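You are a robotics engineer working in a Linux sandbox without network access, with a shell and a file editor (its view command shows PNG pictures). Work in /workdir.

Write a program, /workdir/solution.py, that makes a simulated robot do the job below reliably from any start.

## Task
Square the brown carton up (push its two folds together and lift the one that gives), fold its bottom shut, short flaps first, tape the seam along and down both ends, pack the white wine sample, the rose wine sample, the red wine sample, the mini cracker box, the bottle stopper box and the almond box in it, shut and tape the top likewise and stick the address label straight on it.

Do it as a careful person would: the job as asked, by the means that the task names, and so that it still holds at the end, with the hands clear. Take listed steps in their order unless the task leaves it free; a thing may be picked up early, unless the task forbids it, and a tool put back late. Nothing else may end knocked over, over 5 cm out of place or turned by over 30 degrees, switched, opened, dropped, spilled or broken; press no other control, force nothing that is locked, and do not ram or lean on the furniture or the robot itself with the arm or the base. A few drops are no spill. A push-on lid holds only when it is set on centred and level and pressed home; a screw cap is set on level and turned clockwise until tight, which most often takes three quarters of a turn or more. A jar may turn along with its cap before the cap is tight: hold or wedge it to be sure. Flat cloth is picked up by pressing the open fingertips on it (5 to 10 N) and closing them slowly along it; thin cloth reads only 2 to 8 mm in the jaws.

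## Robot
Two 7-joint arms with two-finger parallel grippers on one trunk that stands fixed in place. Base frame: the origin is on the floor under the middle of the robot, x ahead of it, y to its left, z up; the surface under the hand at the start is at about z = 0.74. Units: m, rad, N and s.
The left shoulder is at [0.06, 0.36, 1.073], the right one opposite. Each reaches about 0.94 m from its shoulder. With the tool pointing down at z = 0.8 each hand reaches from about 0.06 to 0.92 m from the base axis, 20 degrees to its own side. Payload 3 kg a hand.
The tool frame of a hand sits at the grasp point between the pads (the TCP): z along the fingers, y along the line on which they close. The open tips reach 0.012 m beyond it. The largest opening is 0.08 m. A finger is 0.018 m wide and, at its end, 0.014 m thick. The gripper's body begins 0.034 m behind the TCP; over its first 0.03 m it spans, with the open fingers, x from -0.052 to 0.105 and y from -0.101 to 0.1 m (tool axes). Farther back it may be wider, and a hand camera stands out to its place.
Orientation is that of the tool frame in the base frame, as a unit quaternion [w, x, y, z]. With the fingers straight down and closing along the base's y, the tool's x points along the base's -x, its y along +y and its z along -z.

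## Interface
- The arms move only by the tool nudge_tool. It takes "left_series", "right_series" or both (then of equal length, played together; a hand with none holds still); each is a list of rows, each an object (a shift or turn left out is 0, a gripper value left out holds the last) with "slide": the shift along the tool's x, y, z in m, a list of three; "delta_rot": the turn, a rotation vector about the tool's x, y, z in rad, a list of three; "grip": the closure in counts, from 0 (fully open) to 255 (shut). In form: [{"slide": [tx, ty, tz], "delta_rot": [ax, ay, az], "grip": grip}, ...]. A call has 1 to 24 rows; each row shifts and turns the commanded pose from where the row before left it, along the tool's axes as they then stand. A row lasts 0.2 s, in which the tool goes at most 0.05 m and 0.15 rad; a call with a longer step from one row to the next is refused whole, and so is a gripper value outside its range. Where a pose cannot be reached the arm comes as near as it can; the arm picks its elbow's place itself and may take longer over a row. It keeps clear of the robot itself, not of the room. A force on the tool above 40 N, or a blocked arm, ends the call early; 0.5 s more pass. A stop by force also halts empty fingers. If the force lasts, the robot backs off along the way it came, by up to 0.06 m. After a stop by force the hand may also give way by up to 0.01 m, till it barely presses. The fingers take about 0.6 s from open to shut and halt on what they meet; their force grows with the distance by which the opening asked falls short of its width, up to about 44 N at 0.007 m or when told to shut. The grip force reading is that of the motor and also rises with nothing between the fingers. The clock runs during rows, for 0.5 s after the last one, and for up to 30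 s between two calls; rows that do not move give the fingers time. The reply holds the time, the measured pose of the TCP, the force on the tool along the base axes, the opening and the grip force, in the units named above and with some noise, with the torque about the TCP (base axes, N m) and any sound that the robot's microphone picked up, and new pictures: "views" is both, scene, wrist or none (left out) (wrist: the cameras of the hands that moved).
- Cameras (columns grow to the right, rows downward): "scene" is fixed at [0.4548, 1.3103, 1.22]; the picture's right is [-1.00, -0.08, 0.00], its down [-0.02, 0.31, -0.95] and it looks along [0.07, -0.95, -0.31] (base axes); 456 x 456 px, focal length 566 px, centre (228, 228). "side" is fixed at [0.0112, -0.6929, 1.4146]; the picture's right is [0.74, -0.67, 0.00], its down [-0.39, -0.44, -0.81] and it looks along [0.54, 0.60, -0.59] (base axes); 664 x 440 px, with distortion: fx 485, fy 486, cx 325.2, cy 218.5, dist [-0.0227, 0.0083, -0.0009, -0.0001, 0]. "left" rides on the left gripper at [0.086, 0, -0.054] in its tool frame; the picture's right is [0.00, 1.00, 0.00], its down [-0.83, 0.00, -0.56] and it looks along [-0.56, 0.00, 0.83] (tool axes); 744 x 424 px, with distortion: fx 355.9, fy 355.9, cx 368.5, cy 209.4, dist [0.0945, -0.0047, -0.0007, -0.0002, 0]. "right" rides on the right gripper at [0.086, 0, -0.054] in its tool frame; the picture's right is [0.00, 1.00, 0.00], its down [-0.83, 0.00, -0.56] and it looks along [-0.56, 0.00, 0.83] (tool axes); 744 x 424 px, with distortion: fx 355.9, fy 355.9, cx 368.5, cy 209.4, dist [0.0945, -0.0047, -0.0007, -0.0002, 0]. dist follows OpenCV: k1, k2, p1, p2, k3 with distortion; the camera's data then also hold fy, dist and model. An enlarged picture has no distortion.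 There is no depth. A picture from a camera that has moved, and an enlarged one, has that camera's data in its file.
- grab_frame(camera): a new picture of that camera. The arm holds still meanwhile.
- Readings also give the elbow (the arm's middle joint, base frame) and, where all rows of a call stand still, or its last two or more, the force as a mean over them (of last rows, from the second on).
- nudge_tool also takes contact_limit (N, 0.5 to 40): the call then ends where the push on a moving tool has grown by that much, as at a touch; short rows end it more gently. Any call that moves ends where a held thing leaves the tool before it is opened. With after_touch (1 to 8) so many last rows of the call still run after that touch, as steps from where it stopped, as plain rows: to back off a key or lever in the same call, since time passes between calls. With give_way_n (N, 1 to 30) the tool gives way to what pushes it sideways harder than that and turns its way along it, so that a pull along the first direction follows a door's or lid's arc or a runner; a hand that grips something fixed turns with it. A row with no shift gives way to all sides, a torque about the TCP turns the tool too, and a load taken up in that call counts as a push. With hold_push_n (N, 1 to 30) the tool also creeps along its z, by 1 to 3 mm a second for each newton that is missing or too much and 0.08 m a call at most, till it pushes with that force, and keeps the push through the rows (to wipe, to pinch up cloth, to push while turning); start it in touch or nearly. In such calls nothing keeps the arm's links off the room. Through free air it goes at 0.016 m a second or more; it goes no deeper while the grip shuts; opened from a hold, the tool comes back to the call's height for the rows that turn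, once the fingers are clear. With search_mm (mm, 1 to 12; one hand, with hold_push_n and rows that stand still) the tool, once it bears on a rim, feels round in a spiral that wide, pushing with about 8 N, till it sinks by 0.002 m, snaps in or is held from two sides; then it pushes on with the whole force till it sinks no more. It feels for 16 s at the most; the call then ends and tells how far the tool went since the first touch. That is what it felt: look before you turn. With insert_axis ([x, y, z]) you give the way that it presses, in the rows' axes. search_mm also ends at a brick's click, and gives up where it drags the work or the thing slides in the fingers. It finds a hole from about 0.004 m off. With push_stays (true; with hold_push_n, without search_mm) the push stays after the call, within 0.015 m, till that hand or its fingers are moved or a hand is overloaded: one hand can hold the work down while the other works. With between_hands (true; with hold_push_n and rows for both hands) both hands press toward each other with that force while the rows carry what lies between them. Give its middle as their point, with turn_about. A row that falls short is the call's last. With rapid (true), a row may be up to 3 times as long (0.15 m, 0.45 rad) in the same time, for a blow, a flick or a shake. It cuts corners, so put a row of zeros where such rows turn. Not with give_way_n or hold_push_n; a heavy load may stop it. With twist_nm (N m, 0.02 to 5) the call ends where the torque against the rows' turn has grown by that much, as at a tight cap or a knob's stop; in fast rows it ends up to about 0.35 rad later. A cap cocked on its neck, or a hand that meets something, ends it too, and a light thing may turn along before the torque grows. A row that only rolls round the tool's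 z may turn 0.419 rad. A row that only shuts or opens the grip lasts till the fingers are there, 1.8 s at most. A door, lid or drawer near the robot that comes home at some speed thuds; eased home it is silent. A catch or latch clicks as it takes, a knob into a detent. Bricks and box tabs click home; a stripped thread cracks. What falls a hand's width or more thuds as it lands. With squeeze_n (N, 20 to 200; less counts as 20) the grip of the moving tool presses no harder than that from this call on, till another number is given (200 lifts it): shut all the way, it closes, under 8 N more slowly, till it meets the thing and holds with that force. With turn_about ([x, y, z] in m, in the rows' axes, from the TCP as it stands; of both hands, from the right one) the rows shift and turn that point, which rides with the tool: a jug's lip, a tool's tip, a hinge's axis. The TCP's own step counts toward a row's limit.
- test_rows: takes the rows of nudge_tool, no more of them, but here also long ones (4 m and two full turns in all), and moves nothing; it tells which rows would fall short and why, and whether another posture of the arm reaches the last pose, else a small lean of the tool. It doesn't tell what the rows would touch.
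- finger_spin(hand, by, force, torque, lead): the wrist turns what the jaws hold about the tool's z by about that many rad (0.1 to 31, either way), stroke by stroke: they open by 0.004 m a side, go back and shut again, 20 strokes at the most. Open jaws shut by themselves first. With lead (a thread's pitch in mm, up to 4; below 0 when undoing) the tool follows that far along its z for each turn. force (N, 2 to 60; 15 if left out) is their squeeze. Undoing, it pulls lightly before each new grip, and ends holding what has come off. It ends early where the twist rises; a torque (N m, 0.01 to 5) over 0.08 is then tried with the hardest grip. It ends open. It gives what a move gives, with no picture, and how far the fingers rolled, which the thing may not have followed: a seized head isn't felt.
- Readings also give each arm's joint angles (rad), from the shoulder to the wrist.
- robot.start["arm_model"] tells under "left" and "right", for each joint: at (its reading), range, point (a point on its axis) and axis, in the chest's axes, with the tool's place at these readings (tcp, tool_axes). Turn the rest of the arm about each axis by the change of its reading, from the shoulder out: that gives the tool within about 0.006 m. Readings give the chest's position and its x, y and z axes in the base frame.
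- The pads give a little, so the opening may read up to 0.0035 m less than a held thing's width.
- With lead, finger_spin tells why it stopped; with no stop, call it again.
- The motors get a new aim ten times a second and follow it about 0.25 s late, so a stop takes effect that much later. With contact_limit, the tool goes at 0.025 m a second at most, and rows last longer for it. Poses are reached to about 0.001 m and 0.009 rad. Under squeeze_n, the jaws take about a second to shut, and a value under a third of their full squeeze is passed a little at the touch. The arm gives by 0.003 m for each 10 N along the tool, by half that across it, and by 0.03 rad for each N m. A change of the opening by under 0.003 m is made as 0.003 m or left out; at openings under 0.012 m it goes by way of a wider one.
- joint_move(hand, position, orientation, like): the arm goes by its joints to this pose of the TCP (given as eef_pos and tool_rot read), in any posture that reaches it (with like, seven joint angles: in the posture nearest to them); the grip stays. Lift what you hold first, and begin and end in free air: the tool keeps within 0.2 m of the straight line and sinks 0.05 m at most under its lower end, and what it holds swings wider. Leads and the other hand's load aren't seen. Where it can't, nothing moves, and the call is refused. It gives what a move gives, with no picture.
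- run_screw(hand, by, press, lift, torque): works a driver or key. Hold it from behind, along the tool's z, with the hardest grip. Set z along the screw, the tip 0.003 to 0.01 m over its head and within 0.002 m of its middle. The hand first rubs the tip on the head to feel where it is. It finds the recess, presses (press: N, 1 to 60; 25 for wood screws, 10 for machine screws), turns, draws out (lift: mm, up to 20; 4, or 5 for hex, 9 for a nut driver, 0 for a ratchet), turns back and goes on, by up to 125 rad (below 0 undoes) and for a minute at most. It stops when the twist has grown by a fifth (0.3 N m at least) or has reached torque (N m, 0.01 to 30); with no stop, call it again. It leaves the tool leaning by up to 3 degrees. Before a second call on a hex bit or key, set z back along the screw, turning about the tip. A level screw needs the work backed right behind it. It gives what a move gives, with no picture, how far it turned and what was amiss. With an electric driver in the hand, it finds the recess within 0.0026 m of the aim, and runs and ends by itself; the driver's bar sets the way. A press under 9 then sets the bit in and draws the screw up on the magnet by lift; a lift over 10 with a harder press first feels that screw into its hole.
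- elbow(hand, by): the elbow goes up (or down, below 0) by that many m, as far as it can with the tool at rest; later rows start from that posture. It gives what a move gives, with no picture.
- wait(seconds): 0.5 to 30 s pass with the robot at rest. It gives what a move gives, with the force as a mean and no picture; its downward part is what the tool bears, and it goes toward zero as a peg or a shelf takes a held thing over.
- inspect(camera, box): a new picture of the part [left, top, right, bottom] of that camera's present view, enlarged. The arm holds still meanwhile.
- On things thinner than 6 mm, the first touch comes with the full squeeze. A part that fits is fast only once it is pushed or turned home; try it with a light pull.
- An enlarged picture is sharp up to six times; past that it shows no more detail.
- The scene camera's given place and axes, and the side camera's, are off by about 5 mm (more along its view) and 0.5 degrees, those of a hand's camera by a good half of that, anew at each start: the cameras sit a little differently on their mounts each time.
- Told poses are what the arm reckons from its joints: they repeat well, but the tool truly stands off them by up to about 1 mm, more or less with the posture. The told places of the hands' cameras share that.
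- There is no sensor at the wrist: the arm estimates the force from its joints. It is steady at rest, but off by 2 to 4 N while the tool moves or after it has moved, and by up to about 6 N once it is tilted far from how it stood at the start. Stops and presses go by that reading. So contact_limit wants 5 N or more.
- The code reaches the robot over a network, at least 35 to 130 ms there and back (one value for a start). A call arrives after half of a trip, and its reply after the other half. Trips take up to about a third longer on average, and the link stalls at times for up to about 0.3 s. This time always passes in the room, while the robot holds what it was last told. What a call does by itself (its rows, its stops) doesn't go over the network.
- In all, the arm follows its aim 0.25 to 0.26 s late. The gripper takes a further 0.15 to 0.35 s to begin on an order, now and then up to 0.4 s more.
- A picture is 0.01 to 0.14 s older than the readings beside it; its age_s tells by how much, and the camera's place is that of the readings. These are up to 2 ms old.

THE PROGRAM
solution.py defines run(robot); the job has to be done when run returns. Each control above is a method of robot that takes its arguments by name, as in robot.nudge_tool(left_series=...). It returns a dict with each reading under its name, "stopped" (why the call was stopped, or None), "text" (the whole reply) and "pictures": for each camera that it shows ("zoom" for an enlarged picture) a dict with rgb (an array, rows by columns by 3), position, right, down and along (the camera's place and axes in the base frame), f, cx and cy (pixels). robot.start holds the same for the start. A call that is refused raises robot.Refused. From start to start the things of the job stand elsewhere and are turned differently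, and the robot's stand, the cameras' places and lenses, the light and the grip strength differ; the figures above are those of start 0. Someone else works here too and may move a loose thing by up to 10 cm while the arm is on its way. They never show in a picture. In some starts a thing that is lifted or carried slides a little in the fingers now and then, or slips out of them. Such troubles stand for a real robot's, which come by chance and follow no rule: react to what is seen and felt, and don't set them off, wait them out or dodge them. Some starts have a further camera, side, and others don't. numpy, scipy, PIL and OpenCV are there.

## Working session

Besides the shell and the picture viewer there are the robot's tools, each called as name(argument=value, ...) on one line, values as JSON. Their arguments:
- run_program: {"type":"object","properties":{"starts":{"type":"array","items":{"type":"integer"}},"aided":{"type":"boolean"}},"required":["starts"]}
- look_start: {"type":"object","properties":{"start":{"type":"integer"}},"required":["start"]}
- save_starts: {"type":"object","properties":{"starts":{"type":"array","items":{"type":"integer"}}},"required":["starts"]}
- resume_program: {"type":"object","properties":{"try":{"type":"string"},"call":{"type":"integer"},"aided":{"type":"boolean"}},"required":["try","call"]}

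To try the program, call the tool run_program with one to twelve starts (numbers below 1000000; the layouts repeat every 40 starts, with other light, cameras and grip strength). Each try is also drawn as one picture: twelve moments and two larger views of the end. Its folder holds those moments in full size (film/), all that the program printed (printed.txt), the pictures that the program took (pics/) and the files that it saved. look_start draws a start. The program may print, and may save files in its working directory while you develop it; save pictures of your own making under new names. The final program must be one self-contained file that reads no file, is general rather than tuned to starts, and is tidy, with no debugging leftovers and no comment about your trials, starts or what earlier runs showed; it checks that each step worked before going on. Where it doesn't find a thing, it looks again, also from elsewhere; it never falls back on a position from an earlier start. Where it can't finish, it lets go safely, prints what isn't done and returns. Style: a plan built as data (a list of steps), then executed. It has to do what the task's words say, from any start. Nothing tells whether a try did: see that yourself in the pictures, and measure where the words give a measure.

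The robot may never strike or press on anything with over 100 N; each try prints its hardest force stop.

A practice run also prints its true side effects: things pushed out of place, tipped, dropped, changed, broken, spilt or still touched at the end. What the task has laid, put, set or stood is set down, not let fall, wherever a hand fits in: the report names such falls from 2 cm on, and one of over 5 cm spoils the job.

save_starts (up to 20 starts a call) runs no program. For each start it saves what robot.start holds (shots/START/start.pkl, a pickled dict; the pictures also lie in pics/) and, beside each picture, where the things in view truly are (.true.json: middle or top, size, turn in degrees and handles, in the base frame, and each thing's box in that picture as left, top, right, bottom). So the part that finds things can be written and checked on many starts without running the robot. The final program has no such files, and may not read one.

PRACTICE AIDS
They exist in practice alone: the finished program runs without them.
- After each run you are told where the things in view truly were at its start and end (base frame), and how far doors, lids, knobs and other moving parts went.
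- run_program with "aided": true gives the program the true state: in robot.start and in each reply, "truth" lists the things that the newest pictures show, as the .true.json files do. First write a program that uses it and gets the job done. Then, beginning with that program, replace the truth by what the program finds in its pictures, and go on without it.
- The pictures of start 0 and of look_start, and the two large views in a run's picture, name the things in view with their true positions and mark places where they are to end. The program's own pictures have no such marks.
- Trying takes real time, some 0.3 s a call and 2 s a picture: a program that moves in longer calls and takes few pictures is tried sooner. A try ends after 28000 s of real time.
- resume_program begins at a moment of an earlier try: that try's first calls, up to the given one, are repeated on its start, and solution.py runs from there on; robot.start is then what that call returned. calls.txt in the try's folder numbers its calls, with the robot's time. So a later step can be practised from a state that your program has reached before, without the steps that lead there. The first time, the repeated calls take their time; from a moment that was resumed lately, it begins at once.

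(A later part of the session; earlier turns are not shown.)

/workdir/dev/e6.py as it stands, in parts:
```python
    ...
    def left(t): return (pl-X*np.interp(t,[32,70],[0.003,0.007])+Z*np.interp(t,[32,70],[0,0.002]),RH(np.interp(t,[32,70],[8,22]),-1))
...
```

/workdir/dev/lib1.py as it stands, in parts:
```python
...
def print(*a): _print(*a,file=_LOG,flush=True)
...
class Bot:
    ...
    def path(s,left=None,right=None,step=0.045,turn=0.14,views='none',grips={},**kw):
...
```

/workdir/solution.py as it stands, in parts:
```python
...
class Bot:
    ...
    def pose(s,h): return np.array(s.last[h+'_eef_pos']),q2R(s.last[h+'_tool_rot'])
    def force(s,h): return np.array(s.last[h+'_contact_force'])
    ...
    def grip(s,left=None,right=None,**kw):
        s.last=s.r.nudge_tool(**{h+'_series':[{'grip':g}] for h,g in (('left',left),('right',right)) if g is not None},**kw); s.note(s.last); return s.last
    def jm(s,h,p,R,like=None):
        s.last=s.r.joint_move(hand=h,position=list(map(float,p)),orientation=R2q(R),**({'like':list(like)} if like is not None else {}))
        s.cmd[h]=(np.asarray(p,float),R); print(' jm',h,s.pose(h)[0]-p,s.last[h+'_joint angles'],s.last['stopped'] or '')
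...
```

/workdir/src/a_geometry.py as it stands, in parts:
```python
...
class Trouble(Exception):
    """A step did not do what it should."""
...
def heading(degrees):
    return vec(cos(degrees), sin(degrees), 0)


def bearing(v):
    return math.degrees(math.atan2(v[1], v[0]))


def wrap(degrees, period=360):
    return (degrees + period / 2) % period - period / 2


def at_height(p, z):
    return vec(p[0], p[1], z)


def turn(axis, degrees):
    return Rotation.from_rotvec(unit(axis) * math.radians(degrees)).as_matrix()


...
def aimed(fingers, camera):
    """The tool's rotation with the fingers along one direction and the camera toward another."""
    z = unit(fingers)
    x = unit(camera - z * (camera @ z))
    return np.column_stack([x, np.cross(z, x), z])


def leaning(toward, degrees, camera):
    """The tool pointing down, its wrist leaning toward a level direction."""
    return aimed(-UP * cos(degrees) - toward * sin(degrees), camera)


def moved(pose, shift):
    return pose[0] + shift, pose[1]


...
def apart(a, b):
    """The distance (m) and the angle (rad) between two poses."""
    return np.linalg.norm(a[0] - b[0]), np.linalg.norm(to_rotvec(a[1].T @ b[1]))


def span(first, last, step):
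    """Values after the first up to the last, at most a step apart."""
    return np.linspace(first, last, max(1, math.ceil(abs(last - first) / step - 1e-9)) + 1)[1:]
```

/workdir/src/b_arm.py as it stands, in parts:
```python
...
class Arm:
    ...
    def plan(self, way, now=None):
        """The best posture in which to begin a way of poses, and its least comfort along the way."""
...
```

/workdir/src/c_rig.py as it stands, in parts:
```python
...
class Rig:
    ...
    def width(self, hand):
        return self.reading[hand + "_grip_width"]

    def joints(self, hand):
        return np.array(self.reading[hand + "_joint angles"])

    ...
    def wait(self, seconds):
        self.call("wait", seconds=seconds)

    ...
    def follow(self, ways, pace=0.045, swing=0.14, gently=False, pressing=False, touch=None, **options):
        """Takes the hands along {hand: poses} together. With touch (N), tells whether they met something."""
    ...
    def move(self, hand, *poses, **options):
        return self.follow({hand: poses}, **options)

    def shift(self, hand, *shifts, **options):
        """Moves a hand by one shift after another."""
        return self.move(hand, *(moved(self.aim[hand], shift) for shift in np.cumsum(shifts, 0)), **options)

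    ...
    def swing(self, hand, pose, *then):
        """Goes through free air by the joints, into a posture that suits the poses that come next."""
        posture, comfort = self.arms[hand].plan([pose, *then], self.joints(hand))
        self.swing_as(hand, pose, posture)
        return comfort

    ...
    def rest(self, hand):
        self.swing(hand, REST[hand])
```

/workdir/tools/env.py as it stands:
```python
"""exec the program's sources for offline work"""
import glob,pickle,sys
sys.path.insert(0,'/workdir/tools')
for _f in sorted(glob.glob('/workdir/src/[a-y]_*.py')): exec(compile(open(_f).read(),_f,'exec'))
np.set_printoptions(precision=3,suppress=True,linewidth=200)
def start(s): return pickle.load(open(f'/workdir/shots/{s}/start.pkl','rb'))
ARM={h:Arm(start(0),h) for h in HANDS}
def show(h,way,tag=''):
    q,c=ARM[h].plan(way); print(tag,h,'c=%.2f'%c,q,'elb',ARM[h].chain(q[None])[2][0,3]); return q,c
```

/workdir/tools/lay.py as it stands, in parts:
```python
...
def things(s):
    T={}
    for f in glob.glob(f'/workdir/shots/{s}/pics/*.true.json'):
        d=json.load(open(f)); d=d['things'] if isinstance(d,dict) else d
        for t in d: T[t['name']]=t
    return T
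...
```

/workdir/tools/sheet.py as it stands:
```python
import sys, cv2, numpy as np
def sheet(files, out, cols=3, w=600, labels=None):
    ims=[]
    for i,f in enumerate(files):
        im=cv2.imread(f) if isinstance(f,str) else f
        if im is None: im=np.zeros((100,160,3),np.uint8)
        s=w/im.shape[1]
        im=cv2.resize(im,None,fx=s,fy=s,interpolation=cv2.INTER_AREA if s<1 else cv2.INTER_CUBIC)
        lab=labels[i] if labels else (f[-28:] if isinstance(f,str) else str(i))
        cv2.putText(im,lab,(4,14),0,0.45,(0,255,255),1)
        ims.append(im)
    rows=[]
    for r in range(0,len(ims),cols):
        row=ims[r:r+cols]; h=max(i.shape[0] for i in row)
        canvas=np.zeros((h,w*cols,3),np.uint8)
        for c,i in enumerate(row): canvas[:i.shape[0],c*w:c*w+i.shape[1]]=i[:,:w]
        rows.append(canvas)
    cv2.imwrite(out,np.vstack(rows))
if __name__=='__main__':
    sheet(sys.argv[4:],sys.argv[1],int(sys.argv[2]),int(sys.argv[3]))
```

```bash
cd /workdir; python3 - <<'E'
import sys; sys.path.insert(0,'tools')
from lay import *
import pickle
print({tuple(things(s)['brown carton']['foot_top_z']) if 'brown carton' in things(s) else None for s in range(30)})
print({tuple(t['size']) for s in range(30) for n,t in things(s).items() if n in('brown carton','white wine sample','almond box')})
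print({n for s in range(30) for n in things(s)})
for s in (0,3,9): st=pickle.load(open(f'shots/{s}/start.pkl','rb')); print(st['chest position'],st['left_eef_pos'],st['right_eef_pos'],list(st['pictures']))
print([k for k in st])
E
cut -c1-140 runs/016_start7/log.txt | head -24; cat runs/032_start7/printed.txt | tail -3 | cut -c1-200
```

```text
{(0.74, 0.743)}
{(0.24, 0.101, 0.004), (0.1, 0.036, 0.036), (0.068, 0.042, 0.03)}
{'almond box', 'brown carton back wall', 'red tape gun', 'brown carton left top flap', 'brown carton inside', 'brown carton left bottom flap', 'brown carton back top flap', 'brown carton right bottom flap', 'brown carton left wall', 'brown carton back bottom flap', 'mini cracker box', 'brown carton right top flap', 'brown carton front bottom flap', 'white wine sample', 'address label', 'brown carton front top flap', 'label feeder', 'brown carton right wall', 'red wine sample', 'rose wine sample', 'brown carton', 'bottle stopper box'}
[0.0001, -0.0003, 1.0729] [0.4691, 0.4263, 1.0196] [0.5394, -0.0294, 1.0165] ['scene', 'right', 'left', 'side']
[-0.0001, -0.0002, 1.0728] [0.4079, 0.3716, 1.084] [0.4843, 0.0252, 0.978] ['scene', 'right', 'left', 'side']
[-0.0002, 0.0, 1.0729] [0.395, 0.5038, 1.0743] [0.4837, -0.0378, 1.0068] ['scene', 'right', 'left', 'side']
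['stopped', 'text', 'clock', 'left_eef_pos', 'left_tool_rot', 'left_contact_force', 'left_torque', 'left_grip_width', 'left_gripper_force', 'left_joint angles', 'left_elbow', 'right_eef_pos', 'right_tool_rot', 'right_contact_force', 'right_torque', 'right_grip_width', 'right_gripper_force', 'right_joint angles', 'right_elbow', 'chest position', 'chest axes', 'pictures', 'arm_model']
 11.0 r [ 0.5425 -0.2636  0.7533] err [ -4.  -23.7  -0.7] 0.001 F [-0.3, -0.9, 0.0] w 0.049   row 11 (right hand):  changed by as much as wa
  LOOK right [0.595, 0.036, 0.743] -100.0 1 bw=178 lw=2 rw=2
  LOOK right [0.595, 0.037, 0.743] -100.0 1 bw=178 lw=2 rw=2
  LOOK right [0.595, 0.039, 0.742] -100.0 0 bw=176 lw=4 rw=4
  LOOK scene [0.594, 0.036, 0.742] -100.0 0 bw=147 lw=33 rw=33
 22.5 l [0.6184 0.1683 0.7555] err [0.7 4.5 0.5] 0.003 F [1.2, 5.2, -0.4] w 0.049  
 22.5 r [ 0.5716 -0.0926  0.9216] err [0.4 0.5 5.5] 0.005 F [-0.2, -0.5, 11.7] w 0.049  
 23.3 l [0.6196 0.1753 0.776 ] err [0.2 1.6 1. ] 0.003 F [-0.2, -0.2, -1.6] w 0.049  
 25.9 l [0.4501 0.5007 1.002 ] err [0.1 0.7 2. ] 0.004 F [-0.4, -1.9, -0.8] w 0.049  
  LOOK side [0.588, 0.007, 0.742] -100.0 0 bw=80 rw=100
 29.0 r [ 0.5766 -0.056   0.8724] err [-0.2  0.8  1.2] 0.003 F [0.2, 2.2, 4.5] w 0.049  
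  LOOK side [0.579, -0.042, 0.742] -100.0 0 bw=45 rw=135
 37.2 r [ 0.5482 -0.2131  0.9174] err [-0.7 -0.5  0.6] 0.005 F [-1.2, 2.6, 1.0] w 0.049  
 39.0 r [ 0.5405 -0.2612  0.9669] err [0.3 0.7 0.1] 0.003 F [-2.3, 2.2, 1.1] w 0.049  
  LOOK side [0.579, -0.042, 0.742] -100.0 0 bw=95 rw=85
 42.8 r [ 0.4278 -0.031   1.032 ] err [-0.8  0.1  0.7] 0.006 F [0.2, -1.3, 0.8] w 0.049  
 44.8 r [ 0.3987 -0.0267  0.9219] err [-0.4 -0.8  0.6] 0.005 F [-2.0, -1.3, 4.6] w 0.049  
 46.1 r [ 0.4622 -0.0379  0.9119] err [-0.9 -0.7  0.6] 0.005 F [-1.8, -0.1, 5.3] w 0.049  
  LOOK side [0.579, -0.042, 0.742] -100.0 0 bw=95 lw=85 rw=85
 50.6 r [ 0.682  -0.0756  1.0181] err [-1.   0.4  1.1] 0.010 F [0.0, -0.3, -0.4] w 0.0035  
  LOOK side [0.52, -0.026, 0.892] -100.0 86 bbf=-3 bw=97 lw=83 rw=83
 53.3 r [ 0.5997 -0.0835  1.0177] err [-0.3 -0.5  0.7] 0.007 F [0.2, -0.3, 0.0] w 0.0035  
  LOOK side [0.623, 0.086, 0.894] -180.0 87 bbf=-3 bw=98 lw=82 rw=82
 56.2 r [ 0.5999 -0.0828  0.992 ] err [-0.1  0.2 10. ] 0.009 F [0.1, -0.1, 0.5] w 0.0035   row 11 (right hand):  changed by as much as was a
    assert not r['stopped'], r['stopped']
           ^^^^^^^^^^^^^^^^
AssertionError: stopped in row 7 (right hand): the force on the tool passed its limit at 46 N (the readings are from after the stop); the commanded pose is now the measured one
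```

```bash
cd /workdir; cat > src/d_things.py <<'E'

# ---------------------------------------------------------------- the things of the job

LENGTH, WIDTH, DEPTH, FLAP = 0.241, 0.172, 0.101, 0.086
BOTTOM_UP, UPRIGHT = TABLE + DEPTH + FLAP, TABLE + DEPTH + 0.002
ROLLER = vec(0.141, -0.0505, 0)
ROLLER_RADIUS = 0.012


@dataclass
class Place:
    """Where a thing is: its middle and the bearing of its length."""
    middle: np.ndarray
    yaw: float

    @property
    def along(self):
        return heading(self.yaw)

    @property
    def across(self):
        return heading(self.yaw + 90)

    def at(self, along=0.0, across=0.0, up=0.0):
        return self.middle + along * self.along + across * self.across + up * UP

E
cat > src/e_eyes.py <<'E'

class Eyes:
    """truth stand-in"""
    def __init__(self, rig):
        self.rig = rig

    def flat_carton(self):
        peek('scene'); t = TRUTH['brown carton']
        return Place(at_height(t['centre'], TABLE), t['yaw'])

    def tube(self, guess):
        peek('scene'); peek('side'); t = TRUTH['brown carton']; a = TRUTH['brown carton right wall']['now']
        return Place(at_height(t['centre'], TABLE) + 0.17 * (heading(t['yaw']) * cos(a) + UP * sin(a)) + 0.002 * UP, t['yaw']), a

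    def box(self, guess):
        peek('scene'); peek('side')
        end = 'bottom' if guess.middle[2] > 0.88 else 'top'
        P = [vec(*TRUTH['brown carton %s %s flap' % (s, end)]['pivot']) for s in ('front', 'back')]
        box = Place((P[0] + P[1]) / 2, wrap(bearing(TRUTH['brown carton front %s flap' % end]['axis']), 180))
        log('BOX', box.middle, '%.1f' % box.yaw)
        return box

    def gun(self):
        peek('right'); t = TRUTH['red tape gun']
        return Place(vec(*t['centre']), t['yaw'])

    def item(self, name):
        peek('left'); t = TRUTH[name]
        return Place(vec(*t['centre']), t['yaw'])

E
cat > src/g_square.py <<'E'

# ---------------------------------------------------------------- squaring the carton up

def squeeze_poses(flat):
    """The poses of the hand that stops one fold and of the hand that lifts the other."""
    x = flat.along
    stop = flat.at(-0.135, 0, 0.013), leaning(-x, 8, -x)
    lift = flat.at(0.308, 0, 0.014), leaning(-x, 5, x)
    return stop, lift


def corner_pose(hinge, x, angle, press):
    """The lifting hand on the rising corner, when the wall under it stands at an angle on its hinge."""
    rotation = leaning(-x, np.interp(angle, [32, 70, 95], [5, 40, 45]), x)
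    corner = hinge + (0.17 - press) * (x * cos(angle) + UP * sin(angle)) + 0.002 * UP
    return corner + rotation @ vec(0.0095, 0, np.interp(angle, [32, 60], [-0.004, 0.002])), rotation


def square_up(job):
    rig, flat = job.rig, job.eyes.flat_carton()
    x = flat.along
    stop, lift = squeeze_poses(flat)
    stopper, lifter = LEFT, RIGHT
    rig.grip({stopper: 0.048, lifter: 0.048})
    rig.swing(lifter, moved(lift, 0.2 * UP), lift, *(corner_pose(flat.at(0.12), x, a, 0) for a in (32, 70, 110)))
    rig.swing(stopper, moved(stop, 0.2 * UP), stop)
    rig.follow({stopper: [moved(stop, 0.03 * UP)], lifter: [moved(lift, 0.03 * UP)]})
    rig.follow({stopper: [stop], lifter: [lift]}, pace=0.004)
    if not rig.shift(lifter, -0.045 * x, pace=0.002, touch=8):
        raise Trouble("the folds were not met")
    rig.shift(lifter, -0.008 * x + 0.006 * UP, pace=0.002, pressing=True)
    peek('scene')  # dev
    for _ in range(3):
        rig.shift(lifter, -0.003 * x, pace=0.002, pressing=True)
        peek('scene')  # dev
    fold = rig.pose(lifter)[0]
    rig.move(lifter, *((fold + 0.17 * (x * (cos(a) - cos(5)) + UP * (sin(a) - sin(5))) - x * 0.008 * (1 - a / 34), lift[1])
                       for a in span(5, 32, 3.3)), pressing=True)
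    peek('scene')  # dev
    hinge = at_height(rig.pose(stopper)[0], TABLE + 0.003) + 0.25 * x
    log('hinge', hinge, vec(*TRUTH['brown carton']['centre']) + 0.12 * x)  # dev

    def raised(angle):
        slid = np.interp(angle, [55, 70, 90, 134], [0, 0.017, 0.036, 0.11])
        return corner_pose(hinge + slid * x, x, angle, np.interp(angle, [100, 125], [0.004, 0.002]))

    rig.move(lifter, *map(raised, span(32, 70, 2.5)), pressing=True)
    peek('scene')  # dev
    rig.move(lifter, *map(raised, span(70, 98, 2.5)), pressing=True)
    peek('scene')  # dev
    rig.move(lifter, *map(raised, span(98, 134, 3)), pressing=True)
    peek('scene')  # dev
    rig.wait(3)
    rig.move(lifter, *(moved(raised(a), np.interp(a, [100, 130], [0.008, 0.002]) * UP) for a in span(134, 80, 3)), pressing=True)
    peek('scene')  # dev
    rig.shift(lifter, 0.05 * x + 0.05 * UP)
    rig.shift(stopper, -0.005 * x + 0.03 * UP, 0.25 * UP)
    job.tube, angle = job.eyes.tube(flat)
    if angle < 65:
        raise Trouble("the carton fell flat again")
    rig.rest(stopper)


def stand_up(job):
    rig, tube = job.rig, job.tube
    x, y = tube.along, tube.across
    hand = RIGHT
    grasp = tube.at(0, -0.115), aimed(y, x)

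    def tipped(angle):
        return grasp[0] + UP * np.interp(angle, [0, 20, 50, 90], [0.06, 0.14, 0.2, 0.16]) + y * 0.1 * angle / 90, turn(-x, angle) @ grasp[1]

    spot = Place(vec(0.54, 0.0, BOTTOM_UP), 0)
    down = spot.at(-0.01, -0.086, 0.065), aimed(-UP, -spot.along)
    before = grasp[0] - 0.05 * y, grasp[1]
    over = grasp[0] - 0.06 * y + 0.12 * UP, turn(-x, 40) @ grasp[1]
    carry = [tipped(a) for a in (0, 10, 20, 35, 50, 70, 90)] + [moved(down, 0.075 * UP)]
    rig.grip({hand: 0.048})
    rig.swing(hand, over, before, grasp, *carry, down)
    rig.move(hand, before)
    rig.move(hand, grasp, pace=0.02)
    rig.grip({hand: 0})
    rig.move(hand, *carry, moved(down, 0.015 * UP), gently=True, pace=0.03, swing=0.1)
    peek('scene')  # dev
    rig.move(hand, moved(down, -0.008 * UP), pace=0.002, touch=6)
    rig.grip({hand: 0.03})
    rig.shift(hand, 0.1 * UP)
    job.box = job.eyes.box(spot)

E
cat > src/h_flaps.py <<'E'

# ---------------------------------------------------------------- folding the flaps
# The box's length points away from the robot, its "across" to the robot's left.

def short_flap_pose(box, end, angle):
    """An open hand whose inner finger has folded the short flap at one end (+1 far, -1 near) to an angle."""
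    lever = np.interp(angle, [0, 40], [0.06, 0.05])
    inward = lever * sin(angle) - 0.002 * cos(angle) - np.interp(angle, [80, 110], [0.054, 0.042])
    height = lever * cos(angle) + 0.002 * sin(angle) - 0.004 + TIP
    return box.at(end * (LENGTH / 2 - inward), 0.0265, height), aimed(-UP, -box.across)


def fold_short_flaps(job):
    rig, box = job.rig, job.box
    ends = {LEFT: 1, RIGHT: -1}

    def sweep(first, last):
        rig.follow({hand: [short_flap_pose(box, end, a) for a in span(first, last, 8)] for hand, end in ends.items()},
                   pressing=True)

    rig.grip({LEFT: OPEN, RIGHT: OPEN})
    for hand in (RIGHT, LEFT):
        ready = short_flap_pose(box, ends[hand], -15)
        above = moved(ready, 0.05 * UP)
        aside = moved(above, 0.1 * UP + (0.2 * box.across - 0.12 * box.along) * (hand == LEFT))
        rig.swing(hand, aside, above, ready, short_flap_pose(box, ends[hand], 122))
        rig.move(hand, above, ready)
    sweep(-15, 122)
    peek('side')  # dev
    rig.wait(5)
    sweep(122, 50)
    rig.follow({hand: [(at_height(rig.aim[hand][0], box.middle[2] + 0.115), rig.aim[hand][1])] for hand in HANDS})
    job.box = job.eyes.box(box)


def edge_pose(box, side, angle, press, lean=15):
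    """An open hand with both fingertips on the edge of the long flap at one side, folded to an angle."""
    outward = side * box.across
    rotation = leaning(outward, lean, outward)
    edge = box.at(0, side * (WIDTH / 2 - FLAP * sin(angle)), FLAP * cos(angle) + 0.00175 * sin(angle) - press)
    return edge - TIP * rotation[:, 2], rotation


def crease_long_flap(rig, box, hand, midway=None):
    side = SIDE[hand]

    def pressed(angle):
        return edge_pose(box, side, angle, 0.0045, np.interp(angle, [0, 35, 60], [15, 30, 15]) if midway else 15)

    rig.move(hand, edge_pose(box, side, 0, -0.05), edge_pose(box, side, 0, -0.012))
    rig.move(hand, pressed(0), pace=0.002, pressing=True)
    rig.move(hand, *map(pressed, span(0, 35, 4)), pressing=True)
    peek('side')  # dev
    if midway:
        midway()
    rig.move(hand, *map(pressed, span(35, 88, 5)), pressing=True)
    peek('side')  # dev
    rig.wait(4)
    rig.move(hand, *(edge_pose(box, side, a, np.interp(a, [30, 88], [-0.005, 0.002])) for a in span(88, 30, 7)))
    rig.shift(hand, 0.06 * UP + 0.1 * side * box.across, 0.04 * UP + 0.1 * side * box.across)


def fold_long_flaps(job):
    rig, box = job.rig, job.box
    hold = box.at(0, -0.05, TIP - 0.004), aimed(-UP, -box.across)
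    ready = {hand: moved(edge_pose(box, SIDE[hand], 0, -0.1), 0.15 * SIDE[hand] * box.across) for hand in HANDS}

    def let_go():
        rig.shift(RIGHT, 0.03 * UP, pace=0.01)
        rig.shift(RIGHT, 0.085 * UP)
        rig.move(RIGHT, ready[RIGHT])

    rig.shift(LEFT, 0.22 * box.across - 0.12 * box.along + 0.06 * UP)
    rig.swing(LEFT, ready[LEFT], edge_pose(box, 1, 0, 0), edge_pose(box, 1, 88, 0))
    rig.move(RIGHT, moved(hold, 0.11 * UP), moved(hold, 0.04 * UP))
    rig.move(RIGHT, hold, pace=0.005, pressing=True)
    peek('side')  # dev
    crease_long_flap(rig, box, LEFT, let_go)
    box = job.eyes.box(box)
    crease_long_flap(rig, box, RIGHT)
    job.box = job.eyes.box(box)

E
cat > src/x_plan.py <<'E'

# ---------------------------------------------------------------- the plan

class Job:
    """The robot and what is known of the work so far."""

    def __init__(self, robot):
        self.rig = Rig(robot)
        self.eyes = Eyes(self.rig)


PLAN = [
    ("square", square_up),
    ("stand", stand_up),
    ("shorts", fold_short_flaps),
    ("longs", fold_long_flaps),
]

E
cat > src/z_dev.py <<'E'

import pickle, base64, traceback, time
np.set_printoptions(precision=4, suppress=True, linewidth=200)
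_LOG = open('log.txt', 'w'); TRUTH = {}; ROBOT = None
def log(*a): print(*a, file=_LOG, flush=True)
def note(r):
    tr = r.get('truth'); new = {}
    if tr:
        for t in (tr['things'] if isinstance(tr, dict) else tr): new[t['name']] = t
    TRUTH.update(new); return new
def peek(cam, show=True):
    new = note(ROBOT.grab_frame(camera=cam)); c = new.get('brown carton', {})
    if show: log('   PEEK', cam, c.get('centre'), c.get('yaw'), c.get('tilt'), ' '.join('%s=%.0f' % (''.join(w[0] for w in n.split()[2:]), t['now']) for n, t in sorted(new.items()) if 'now' in t and abs(t['now']) > 0.6 and 'left wall' not in n and 'back wall' not in n))
def zoom(cam, P, half):
    c = CAMS[cam] if cam in CAMS else ROBOT.grab_frame(camera=cam)['pictures'][cam]
    d = np.asarray(P) - c['position']; z = d @ c['along']
    u = c['cx'] + c['f'] * (d @ c['right']) / z; v = c['cy'] + c['f'] * (d @ c['down']) / z; h = half * c['f'] / z
    H, W = c['rgb'].shape[:2]
    note(ROBOT.inspect(camera=cam, box=[int(max(0, u - h * W / H)), int(max(0, v - h)), int(min(W, u + h * W / H)), int(min(H, v + h))]))
CAMS = {}
_call = Rig.call
def _logged(self, control, **a):
    aim = dict(self.aim); s = _call(self, control, **a); r = self.reading
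    heard = [x for x in r['text'].split('\n') if 'heard' in x]
    for h in HANDS:
        if h + '_series' in a or a.get('hand') == h or np.linalg.norm(self.force(h)) > 7:
            p, R = self.pose(h); e = apart((p, R), aim[h])[1]; F = self.force(h); jm = control == 'joint_move' and a['hand'] == h
            loud = jm or s or heard or np.linalg.norm(F) > 7 or e > 0.025 or np.linalg.norm(p - aim[h][0]) > 0.004
            log('%s%.1f' % (' ' if loud else '.', r['clock']), h[0], np.round(p, 3), *(('jm', np.round(self.joints(h), 2)) if jm else ('e', np.round((p - aim[h][0]) * 1000).astype(int), '%.2f' % e, 'F', np.round(F).astype(int), 'w%.3f' % self.width(h), np.round(self.joints(h), 2) if e > 0.05 else '')), (s or '')[:70].replace('stopped in ', ''), *[x[:60] for x in heard])
    return s
Rig.call = _logged
_swing = Rig.swing
def _swing_logged(self, hand, pose, *then):
    q, c = self.arms[hand].plan([pose, *then], self.joints(hand))
    if c < 0.25: log('  COMFORT', hand, '%.2f' % c, np.round(q, 2))
    return _swing(self, hand, pose, *then)
Rig.swing = _swing_logged
def _pack(o):
    if isinstance(o, Place): return {'__place': (o.middle, o.yaw)}
    if isinstance(o, dict): return {k: _pack(v) for k, v in o.items()}
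    return o
def _unpack(o):
    if isinstance(o, dict): return Place(*o['__place']) if '__place' in o else {k: _unpack(v) for k, v in o.items()}
    return o
def run(robot):
    global ROBOT
    ROBOT = robot; note(robot.start); job = Job(robot); names = [s[0] for s in PLAN]; first = 0
    CAMS.update({k: v for k, v in robot.start.get('pictures', {}).items() if k in ('scene', 'side')})
    if STATE:
        st = pickle.loads(base64.b64decode(STATE)); first = names.index(FIRST)
        vars(job).update(_unpack(st['job'])); vars(job.eyes).update(_unpack(st['eyes'])); job.rig.aim = st['aim']; TRUTH.update(st['truth'])
    for step in PLAN[first:]:
        pickle.dump({'job': _pack({k: v for k, v in vars(job).items() if k not in ('rig', 'eyes')}), 'eyes': _pack({k: v for k, v in vars(job.eyes).items() if k != 'rig'}), 'aim': job.rig.aim, 'truth': TRUTH, 'clock': robot.wait(seconds=0.5)['clock']}, open('state_%s.pkl' % step[0].replace(' ', '_'), 'wb'))
        if step[0] == LAST: break
        log('==', step[0])
        try: step[1](job, *step[2:])
        except Exception: log(traceback.format_exc()[-700:]); break
    else:
        pickle.dump({'job': _pack({k: v for k, v in vars(job).items() if k not in ('rig', 'eyes')}), 'eyes': _pack({k: v for k, v in vars(job.eyes).items() if k != 'rig'}), 'aim': job.rig.aim, 'truth': TRUTH, 'clock': robot.wait(seconds=0.5)['clock']}, open('state_end.pkl', 'wb'))
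E
cat > tools/build.py <<'E'
"""build.py [RUN STATE [FIRST]] [-l LAST]: dev solution.py; prints try and call for resume"""
import sys,glob,base64,pickle,re
a=sys.argv[1:]; last=None
if '-l' in a: i=a.index('-l'); last=a[i+1]; del a[i:i+2]
src=''.join(open(f).read() for f in sorted(glob.glob('/workdir/src/[a-z]_*.py')) if not f.endswith('y_run.py'))
state=first=None
if a:
    d=glob.glob('/workdir/runs/%03d_*'%int(a[0]))[0]; raw=open(glob.glob(f'{d}/**/state_{a[1]}.pkl',recursive=True)[0],'rb').read()
    state=base64.b64encode(raw).decode(); first=a[2] if len(a)>2 else a[1]; clock=pickle.loads(raw)['clock']
    c=[l.split() for l in open(d+'/calls.txt') if re.match(r'\d+ ',l)]
    c=min((x for x in c if x[3]=='wait'),key=lambda x:abs(float(x[1])-clock)); print('try',d.split('/')[-1],'call',c[0],'(dt %.2f)'%(float(c[1])-clock))
open('/workdir/solution.py','w').write(src+f'STATE={state!r}\nFIRST={first!r}\nLAST={last!r}\n')
compile(open('/workdir/solution.py').read(),'s','exec')
E
cat > tools/last.sh <<'E'
#!/bin/bash
# last.sh [cols] [run]  (lines starting with '.' are quiet moves)
R=$(ls -d /workdir/runs/${2}*|tail -1); echo $R; grep -v '^\.' $R/log.txt | cut -c1-${1:-150}
E
python3 tools/build.py
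```

```text
(no output)
```

run_program(starts=[7], aided=true)

```text
start 7: the program ran to its end; ended at 32 s after 23 calls; force stops 1, the hardest at 45 N; side effects: parcel right is still touched; parcel left is still touched; picture: runs/033_start7/film.png
truly, at the start (base frame, m): brown carton middle [0.593, 0.024, 0.742], turned -100.0 degrees; white wine sample middle [0.623, 0.329, 0.758], turned -35.0 degrees; brown carton inside top [0.549, 0.032, 0.828], turned -100.0 degrees; rose wine sample middle [0.821, -0.024, 0.758], turned 86.0 degrees; red wine sample middle [0.719, 0.226, 0.758], turned 1.0 degrees; mini cracker box middle [0.539, 0.413, 0.757], turned 88.0 degrees; bottle stopper box middle [0.423, 0.128, 0.756], turned 70.0 degrees; almond box middle [0.734, 0.352, 0.755], turned 167.0 degrees; address label middle [0.539, -0.576, 0.815], turned -90.0 degrees; brown carton back wall middle [0.563, -0.143, 0.752], turned to 178.0 degrees (shut 90.0, open 0.0); brown carton right wall middle [0.557, -0.178, 0.745], turned to 2.0 degrees (shut 90.0, open 0.0); brown carton back bottom flap middle [0.471, -0.126, 0.752], turned to 0.0 degrees (shut 90.0, open 0.0); brown carton right bottom flap middle [0.468, -0.161, 0.745], turned to -0.0 degrees (shut 90.0, open 0.0); brown carton back top flap middle [0.655, -0.16, 0.752], turned to 0.0 degrees (shut 90.0, open 0.0); brown carton right top flap middle [0.645, -0.193, 0.745], turned to -0.0 degrees (shut 90.0, open 0.0); brown carton left bottom flap middle [0.511, 0.075, 0.749], turned to 0.0 degrees (shut 90.0, open 0.0)
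truly, at the end (base frame, m): brown carton middle [0.586, -0.028, 0.742], turned -100.0 degrees; white wine sample middle [0.623, 0.329, 0.758], turned -35.0 degrees; brown carton inside top [0.542, -0.021, 0.828], turned -100.0 degrees; rose wine sample middle [0.821, -0.024, 0.758], turned 86.0 degrees; red wine sample middle [0.719, 0.226, 0.758], turned 1.0 degrees; mini cracker box middle [0.539, 0.413, 0.757], turned 88.0 degrees; bottle stopper box middle [0.423, 0.128, 0.756], turned 70.0 degrees; almond box middle [0.734, 0.352, 0.755], turned 167.0 degrees; address label middle [0.539, -0.576, 0.815], turned -90.0 degrees; brown carton left wall middle [0.612, 0.122, 0.822], turned to 111.4 degrees (shut 90.0, open 0.0); brown carton right wall middle [0.571, -0.117, 0.823], turned to 111.4 degrees (shut 90.0, open 0.0); brown carton left top flap middle [0.701, 0.107, 0.822], turned to -0.1 degrees (shut 90.0, open 0.0); brown carton left bottom flap middle [0.524, 0.138, 0.822], turned to -0.1 degrees (shut 90.0, open 0.0); brown carton back wall middle [0.597, 0.033, 0.904], turned to 68.6 degrees (shut 90.0, open 0.0); brown carton right top flap middle [0.659, -0.133, 0.823], turned to -0.0 degrees (shut 90.0, open 0.0); brown carton right bottom flap middle [0.482, -0.102, 0.823], turned to -0.0 degrees (shut 90.0, open 0.0)
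truly, parts that move: brown carton back wall turns from 90 (shut) to 0 (open) degrees: 178 at the start, 68.6 to 178 on the way, 68.6 at the end; brown carton right wall turns from 90 (shut) to 0 (open) degrees: 2 at the start, 2 to 111.4 on the way, 111.4 at the end; brown carton back bottom flap turns from 90 (shut) to 0 (open) degrees: 0 at the start, 0 to 0 on the way, 0 at the end; brown carton right bottom flap turns from 90 (shut) to 0 (open) degrees: -0 at the start, -0 to -0 on the way, -0 at the end; brown carton back top flap turns from 90 (shut) to 0 (open) degrees: 0 at the start, 0 to 0 on the way, 0 at the end; brown carton right top flap turns from 90 (shut) to 0 (open) degrees: -0 at the start, -0 to -0 on the way, -0 at the end; brown carton left bottom flap turns from 90 (shut) to 0 (open) degrees: 0 at the start, -0.1 to 0 on the way, -0.1 at the end; brown carton left wall turns from 90 (shut) to 0 (open) degrees: 2 at the start, 2 to 111.4 on the way, 111.4 at the end
```

```bash
cd /workdir; tools/last.sh
```

```text
/workdir/runs/033_start7
== square
   PEEK scene [0.593, 0.024, 0.742] -100.0 0 rw=2
 5.5 r [ 0.54  -0.279  0.954] jm [ 0.2   0.   -0.01  2.39 -0.12  0.78 -1.12] 
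 8.4 l [0.616 0.157 0.953] jm [ 0.08  0.27  0.26  2.05  0.09  0.81 -1.49] 
 15.2 r [ 0.542 -0.263  0.754] e [ -5 -28   0] 0.00 F [0 0 0] w0.048  row 12 (right hand): the force on the tool changed by as mu
 16.8 l [0.619 0.164 0.754] e [1 4 0] 0.00 F [0 8 0] w0.048  
 16.8 r [ 0.544 -0.258  0.76 ] e [ 0 -4  0] 0.00 F [-2 -8  0] w0.048  
   PEEK scene [0.594, 0.036, 0.743] -100.0 1 rw=2
 17.9 l [0.619 0.165 0.753] e [2 5 0] 0.00 F [ 1 11 -1] w0.048  
 17.9 r [ 0.544 -0.257  0.76 ] e [-1 -5 -1] 0.00 F [ -2 -12   0] w0.048  
   PEEK scene [0.594, 0.038, 0.743] -100.0 1 rw=2
 19.0 l [0.62  0.167 0.753] e [2 7 0] 0.01 F [ 2 14 -1] w0.048  
 19.0 r [ 0.544 -0.254  0.76 ] e [-1 -6  0] 0.00 F [ -3 -16   0] w0.048  
   PEEK scene [0.595, 0.039, 0.742] -100.0 0 rw=4
 20.1 l [0.62  0.168 0.753] e [2 8 0] 0.01 F [ 2 16 -1] w0.048  
 20.1 r [ 0.545 -0.253  0.759] e [ 0 -7 -1] 0.01 F [ -3 -19   1] w0.048  
   PEEK scene [0.595, 0.041, 0.742] -100.0 0 rw=4
 22.5 l [0.62  0.167 0.753] e [2 7 0] 0.01 F [ 1 14  0] w0.048  
 22.5 r [ 0.549 -0.232  0.837] e [ 0 -5  2] 0.01 F [ -3 -13   4] w0.048  
   PEEK scene [0.595, 0.039, 0.742] -100.0 0 rw=31
hinge [ 0.5763 -0.0788  0.743 ] [ 0.5742 -0.0792  0.742 ]
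 26.4 l [0.62  0.165 0.756] e [3 5 3] 0.03 F [ 0 13  4] w0.048  
 26.4 r [ 0.562 -0.163  0.908] e [ 1 -3  2] 0.01 F [ -4 -10   6] w0.048  
   PEEK scene [0.595, 0.032, 0.742] -100.0 0 rw=65
 29.5 l [0.621 0.165 0.758] e [3 5 5] 0.04 F [ 3 10  6] w0.048  
 29.5 r [ 0.572 -0.113  0.924] e [2 0 9] 0.00 F [-2 -3 21] w0.048  
   PEEK scene [0.588, -0.01, 0.742] -100.0 0 rw=98
 32.3 r [ 0.577 -0.09   0.915] e [  1 -10  43] 0.00 F [-2  0  7] w0.048  row 9 (right hand): the force on the tool passed its limit 
 (most recent call last):
  File "solution.py", line 606, in run
    try: step[1](job, *step[2:])
         ~~~~~~~^^^^^^^^^^^^^^^^
  File "solution.py", line 412, in square_up
    rig.move(lifter, *map(raised, span(98, 134, 3)), pressing=True)
    ~~~~~~~~^^^^^^^^^^^^^^^^^^^^^^^^^^^^^^^^^^^^^^^^^^^^^^^^^^^^^^^
  File "solution.py", line 278, in move
    return self.follow({hand: poses}, **options)
           ~~~~~~~~~~~^^^^^^^^^^^^^^^^^^^^^^^^^^
  File "solution.py", line 248, in follow
    raise Trouble(stopped)
<run_path>.Trouble: stopped in row 9 (right hand): the force on the tool passed its limit at 45 N (the readings are from after the stop); the commande
```

```bash
cd /workdir; python3 - <<'E'
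s=open('src/g_square.py').read()
a=s.index("    def raised(angle):"); b=s.index("    rig.wait(3)")
s=s[:a]+'''    def raised(angle):
        slid = np.interp(angle, [55, 70, 90, 104, 134], [0, 0.017, 0.032, 0.045, 0.091])
        return corner_pose(hinge + slid * x, x, angle, np.interp(angle, [105, 125], [0.004, 0.002]))

    def yielding(angle):
        share = np.interp(angle, [60, 104], [0, 1])
        return stop[0] + 0.025 * share * UP, leaning(-x, 8 + 12 * share, -x)

    angles = span(32, 104, 3)
    rig.follow({lifter: list(map(raised, angles)), stopper: list(map(yielding, angles))}, pressing=True)
    peek('scene')  # dev
    rig.shift(stopper, -0.01 * x + 0.02 * UP, -0.1 * x + 0.15 * UP)
    peek('scene')  # dev
    rig.move(lifter, *map(raised, span(104, 134, 3)), pressing=True)
    peek('scene')  # dev
'''+s[b:]
s=s.replace("    rig.shift(stopper, -0.005 * x + 0.03 * UP, 0.25 * UP)\n","")
open('src/g_square.py','w').write(s)
E
python3 tools/build.py
```

```text
(no output)
```

run_program(starts=[7], aided=true)

```text
start 7: the program ran to its end; ended at 84 s after 52 calls; force stops 0; side effects: parcel left bottom is still touched; parcel right bottom is still touched; picture: runs/034_start7/film.png
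truly, at the start (base frame, m): brown carton middle [0.593, 0.024, 0.742], turned -100.0 degrees; white wine sample middle [0.623, 0.329, 0.758], turned -35.0 degrees; brown carton inside top [0.549, 0.032, 0.828], turned -100.0 degrees; rose wine sample middle [0.821, -0.024, 0.758], turned 86.0 degrees; red wine sample middle [0.719, 0.226, 0.758], turned 1.0 degrees; mini cracker box middle [0.539, 0.413, 0.757], turned 88.0 degrees; bottle stopper box middle [0.423, 0.128, 0.756], turned 70.0 degrees; almond box middle [0.734, 0.352, 0.755], turned 167.0 degrees; address label middle [0.539, -0.576, 0.815], turned -90.0 degrees; brown carton back wall middle [0.563, -0.143, 0.752], turned to 178.0 degrees (shut 90.0, open 0.0); brown carton right wall middle [0.557, -0.178, 0.745], turned to 2.0 degrees (shut 90.0, open 0.0); brown carton back bottom flap middle [0.471, -0.126, 0.752], turned to 0.0 degrees (shut 90.0, open 0.0); brown carton right bottom flap middle [0.468, -0.161, 0.745], turned to -0.0 degrees (shut 90.0, open 0.0); brown carton back top flap middle [0.655, -0.16, 0.752], turned to 0.0 degrees (shut 90.0, open 0.0); brown carton right top flap middle [0.645, -0.193, 0.745], turned to -0.0 degrees (shut 90.0, open 0.0); brown carton left bottom flap middle [0.511, 0.075, 0.749], turned to 0.0 degrees (shut 90.0, open 0.0)
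truly, at the end (base frame, m): brown carton middle [0.545, 0.088, 0.876], turned -180.0 degrees; white wine sample middle [0.623, 0.329, 0.758], turned -35.0 degrees; rose wine sample middle [0.821, -0.024, 0.758], turned 86.0 degrees; red wine sample middle [0.719, 0.226, 0.758], turned 1.0 degrees; mini cracker box middle [0.539, 0.413, 0.757], turned 88.0 degrees; bottle stopper box middle [0.423, 0.128, 0.756], turned 70.0 degrees; almond box middle [0.734, 0.352, 0.755], turned 167.0 degrees; address label middle [0.539, -0.576, 0.815], turned -90.0 degrees; brown carton right bottom flap middle [0.424, 0.0, 0.966], turned to 11.4 degrees (shut 90.0, open 0.0); brown carton left bottom flap middle [0.65, 0.003, 0.966], turned to 11.6 degrees (shut 90.0, open 0.0); brown carton right wall middle [0.415, 0.001, 0.876], turned to 84.5 degrees (shut 90.0, open 0.0); brown carton left wall middle [0.659, 0.002, 0.876], turned to 84.5 degrees (shut 90.0, open 0.0); brown carton front bottom flap middle [0.545, 0.088, 0.97], turned to 0.0 degrees (shut 90.0, open 0.0); brown carton back bottom flap middle [0.529, -0.085, 0.97], turned to -0.2 degrees (shut 90.0, open 0.0); brown carton right top flap middle [0.415, 0.001, 0.787], turned to -0.0 degrees (shut 90.0, open 0.0); brown carton left top flap middle [0.659, 0.002, 0.787], turned to 0.0 degrees (shut 90.0, open 0.0)
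truly, parts that move: brown carton back wall turns from 90 (shut) to 0 (open) degrees: 178 at the start, 45.1 to 178 on the way, 96.5 at the end; brown carton right wall turns from 90 (shut) to 0 (open) degrees: 2 at the start, 2 to 134.9 on the way, 84.5 at the end; brown carton back bottom flap turns from 90 (shut) to 0 (open) degrees: 0 at the start, -2.8 to 1.2 on the way, -0.2 at the end; brown carton right bottom flap turns from 90 (shut) to 0 (open) degrees: -0 at the start, -0 to 11.4 on the way, 11.4 at the end; brown carton back top flap turns from 90 (shut) to 0 (open) degrees: 0 at the start, 0 to 0 on the way, 0 at the end; brown carton right top flap turns from 90 (shut) to 0 (open) degrees: -0 at the start, -0 to -0 on the way, -0 at the end; brown carton left bottom flap turns from 90 (shut) to 0 (open) degrees: 0 at the start, 0 to 11.6 on the way, 11.6 at the end; brown carton left wall turns from 90 (shut) to 0 (open) degrees: 2 at the start, 2 to 114.8 on the way, 84.5 at the end
```

```bash
cd /workdir; tools/last.sh | tail -n +19
```

```text
 22.6 l [0.619 0.167 0.754] e [2 7 0] 0.01 F [ 2 13 -1] w0.048  
 22.6 r [ 0.549 -0.233  0.836] e [ 0 -5  2] 0.00 F [ -3 -12   4] w0.048  
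   PEEK scene [0.595, 0.038, 0.742] -100.0 0 rw=32
hinge [ 0.5755 -0.0796  0.743 ] [ 0.5742 -0.0802  0.742 ]
 28.1 r [ 0.574 -0.092  0.913] e [0 1 2] 0.00 F [-2 -1  7] w0.048  
   PEEK scene [0.583, -0.029, 0.749] -100.0 3 rw=115
   PEEK scene [0.583, -0.028, 0.742] -100.0 0 rw=112
   PEEK scene [0.578, -0.051, 0.742] -100.0 0 rw=135
 40.5 r [ 0.566 -0.137  0.931] e [1 3 9] 0.01 F [ 0  5 22] w0.048  
   PEEK scene [0.58, -0.047, 0.742] -100.0 0 rw=96
   PEEK scene [0.58, -0.047, 0.742] -100.0 0 rw=87
   PEEK side [0.58, -0.047, 0.742] -100.0 0 rw=86
 44.8 l [0.42 0.46 1.14] jm [-0.3  -0.58  0.02  2.46  0.01  1.27 -0.28] 
== stand
 49.2 r [ 0.405 -0.027  1.032] jm [ 0.6  -0.25  0.34  2.57 -1.18  0.75  0.43] 
 53.3 r [ 0.465 -0.038  0.914] e [0 0 2] 0.01 F [-3 -1 10] w0.004  
   PEEK scene [0.546, 0.082, 0.882] -180.0 87 bbf=-3 rw=84
 66.4 r [ 0.53  -0.085  0.991] e [0 1 7] 0.00 F [0 0 1] w0.004  row 11 (right hand): the force on the tool changed by as mu
   PEEK scene [0.549, 0.088, 0.876] 180.0 90 rw=84
   PEEK side [0.549, 0.088, 0.876] 180.0 90 rw=84
BOX [0.5395 0.0015 0.927 ] 0.0
== shorts
 74.1 r [0.348 0.028 1.142] jm [ 0.82 -0.24  0.1   2.15  0.02  1.23 -0.66] 
 79.0 l [0.612 0.228 1.142] jm [-1.48 -0.45  1.51  1.84  0.46  1.35  1.48] 
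 84.4 l [0.706 0.029 0.994] e [48  1 84] 0.00 F [ 0 -1  0] w0.080  row 5 (left hand): the arm was blocked (hand on something o
 84.4 r [0.372 0.028 0.993] e [-48   0  83] 0.01 F [-2  0 -1] w0.080  row 5 (left hand): the arm was blocked (hand on something o
    try: step[1](job, *step[2:])
         ~~~~~~~^^^^^^^^^^^^^^^^
  File "solution.py", line 482, in fold_short_flaps
    sweep(-15, 122)
    ~~~~~^^^^^^^^^^
  File "solution.py", line 472, in sweep
    rig.follow({hand: [short_flap_pose(box, end, a) for a in span(first, last, 8)] for hand, end in ends.items()},
    ~~~~~~~~~~^^^^^^^^^^^^^^^^^^^^^^^^^^^^^^^^^^^^^^^^^^^^^^^^^^^^^^^^^^^^^^^^^^^^^^^^^^^^^^^^^^^^^^^^^^^^^^^^^^^^
               pressing=True)
               ^^^^^^^^^^^^^^
  File "solution.py", line 248, in follow
    raise Trouble(stopped)
<run_path>.Trouble: stopped in row 5 (left hand): the arm was blocked (hand on something outside); the commanded pose is now the measured one
```

```bash
cd /workdir; ls runs/034_start7 runs/034_start7/film | tr '\n' ' '; tail -22 runs/034_start7/log.txt | head -9 | cut -c1-260; python3 tools/sheet.py view/a.png 2 600 $(ls runs/034_start7/film/* | tail -2)
```

```text
runs/034_start7: calls.txt film film.png log.txt pics printed.txt solution.py state_shorts.pkl state_square.pkl state_stand.pkl  runs/034_start7/film: 00_0s.png 01_8s.png 02_17s.png 03_19s.png 04_23s.png 05_28s.png 06_41s.png 07_42s.png 08_59s.png 09_69s.png 10_74s.png 11_84s.png .71.6 l [0.42 0.46 1.14] e [0 0 0] 0.00 F [-2 -1  0] w0.080  
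.71.6 r [ 0.53  -0.086  1.091] e [0 0 0] 0.00 F [0 0 0] w0.080  
 74.1 r [0.348 0.028 1.142] jm [ 0.82 -0.24  0.1   2.15  0.02  1.23 -0.66] 
.75.7 r [0.347 0.028 0.993] e [0 0 0] 0.00 F [-1  0 -1] w0.080  
 79.0 l [0.612 0.228 1.142] jm [-1.48 -0.45  1.51  1.84  0.46  1.35  1.48] 
.82.4 l [0.731 0.027 0.993] e [ 0 -1  0] 0.01 F [-2 -1 -1] w0.080  
 84.4 l [0.706 0.029 0.994] e [48  1 84] 0.00 F [ 0 -1  0] w0.080  row 5 (left hand): the arm was blocked (hand on something o
 84.4 r [0.372 0.028 0.993] e [-48   0  83] 0.01 F [-2  0 -1] w0.080  row 5 (left hand): the arm was blocked (hand on something o
    try: step[1](job, *step[2:])
```

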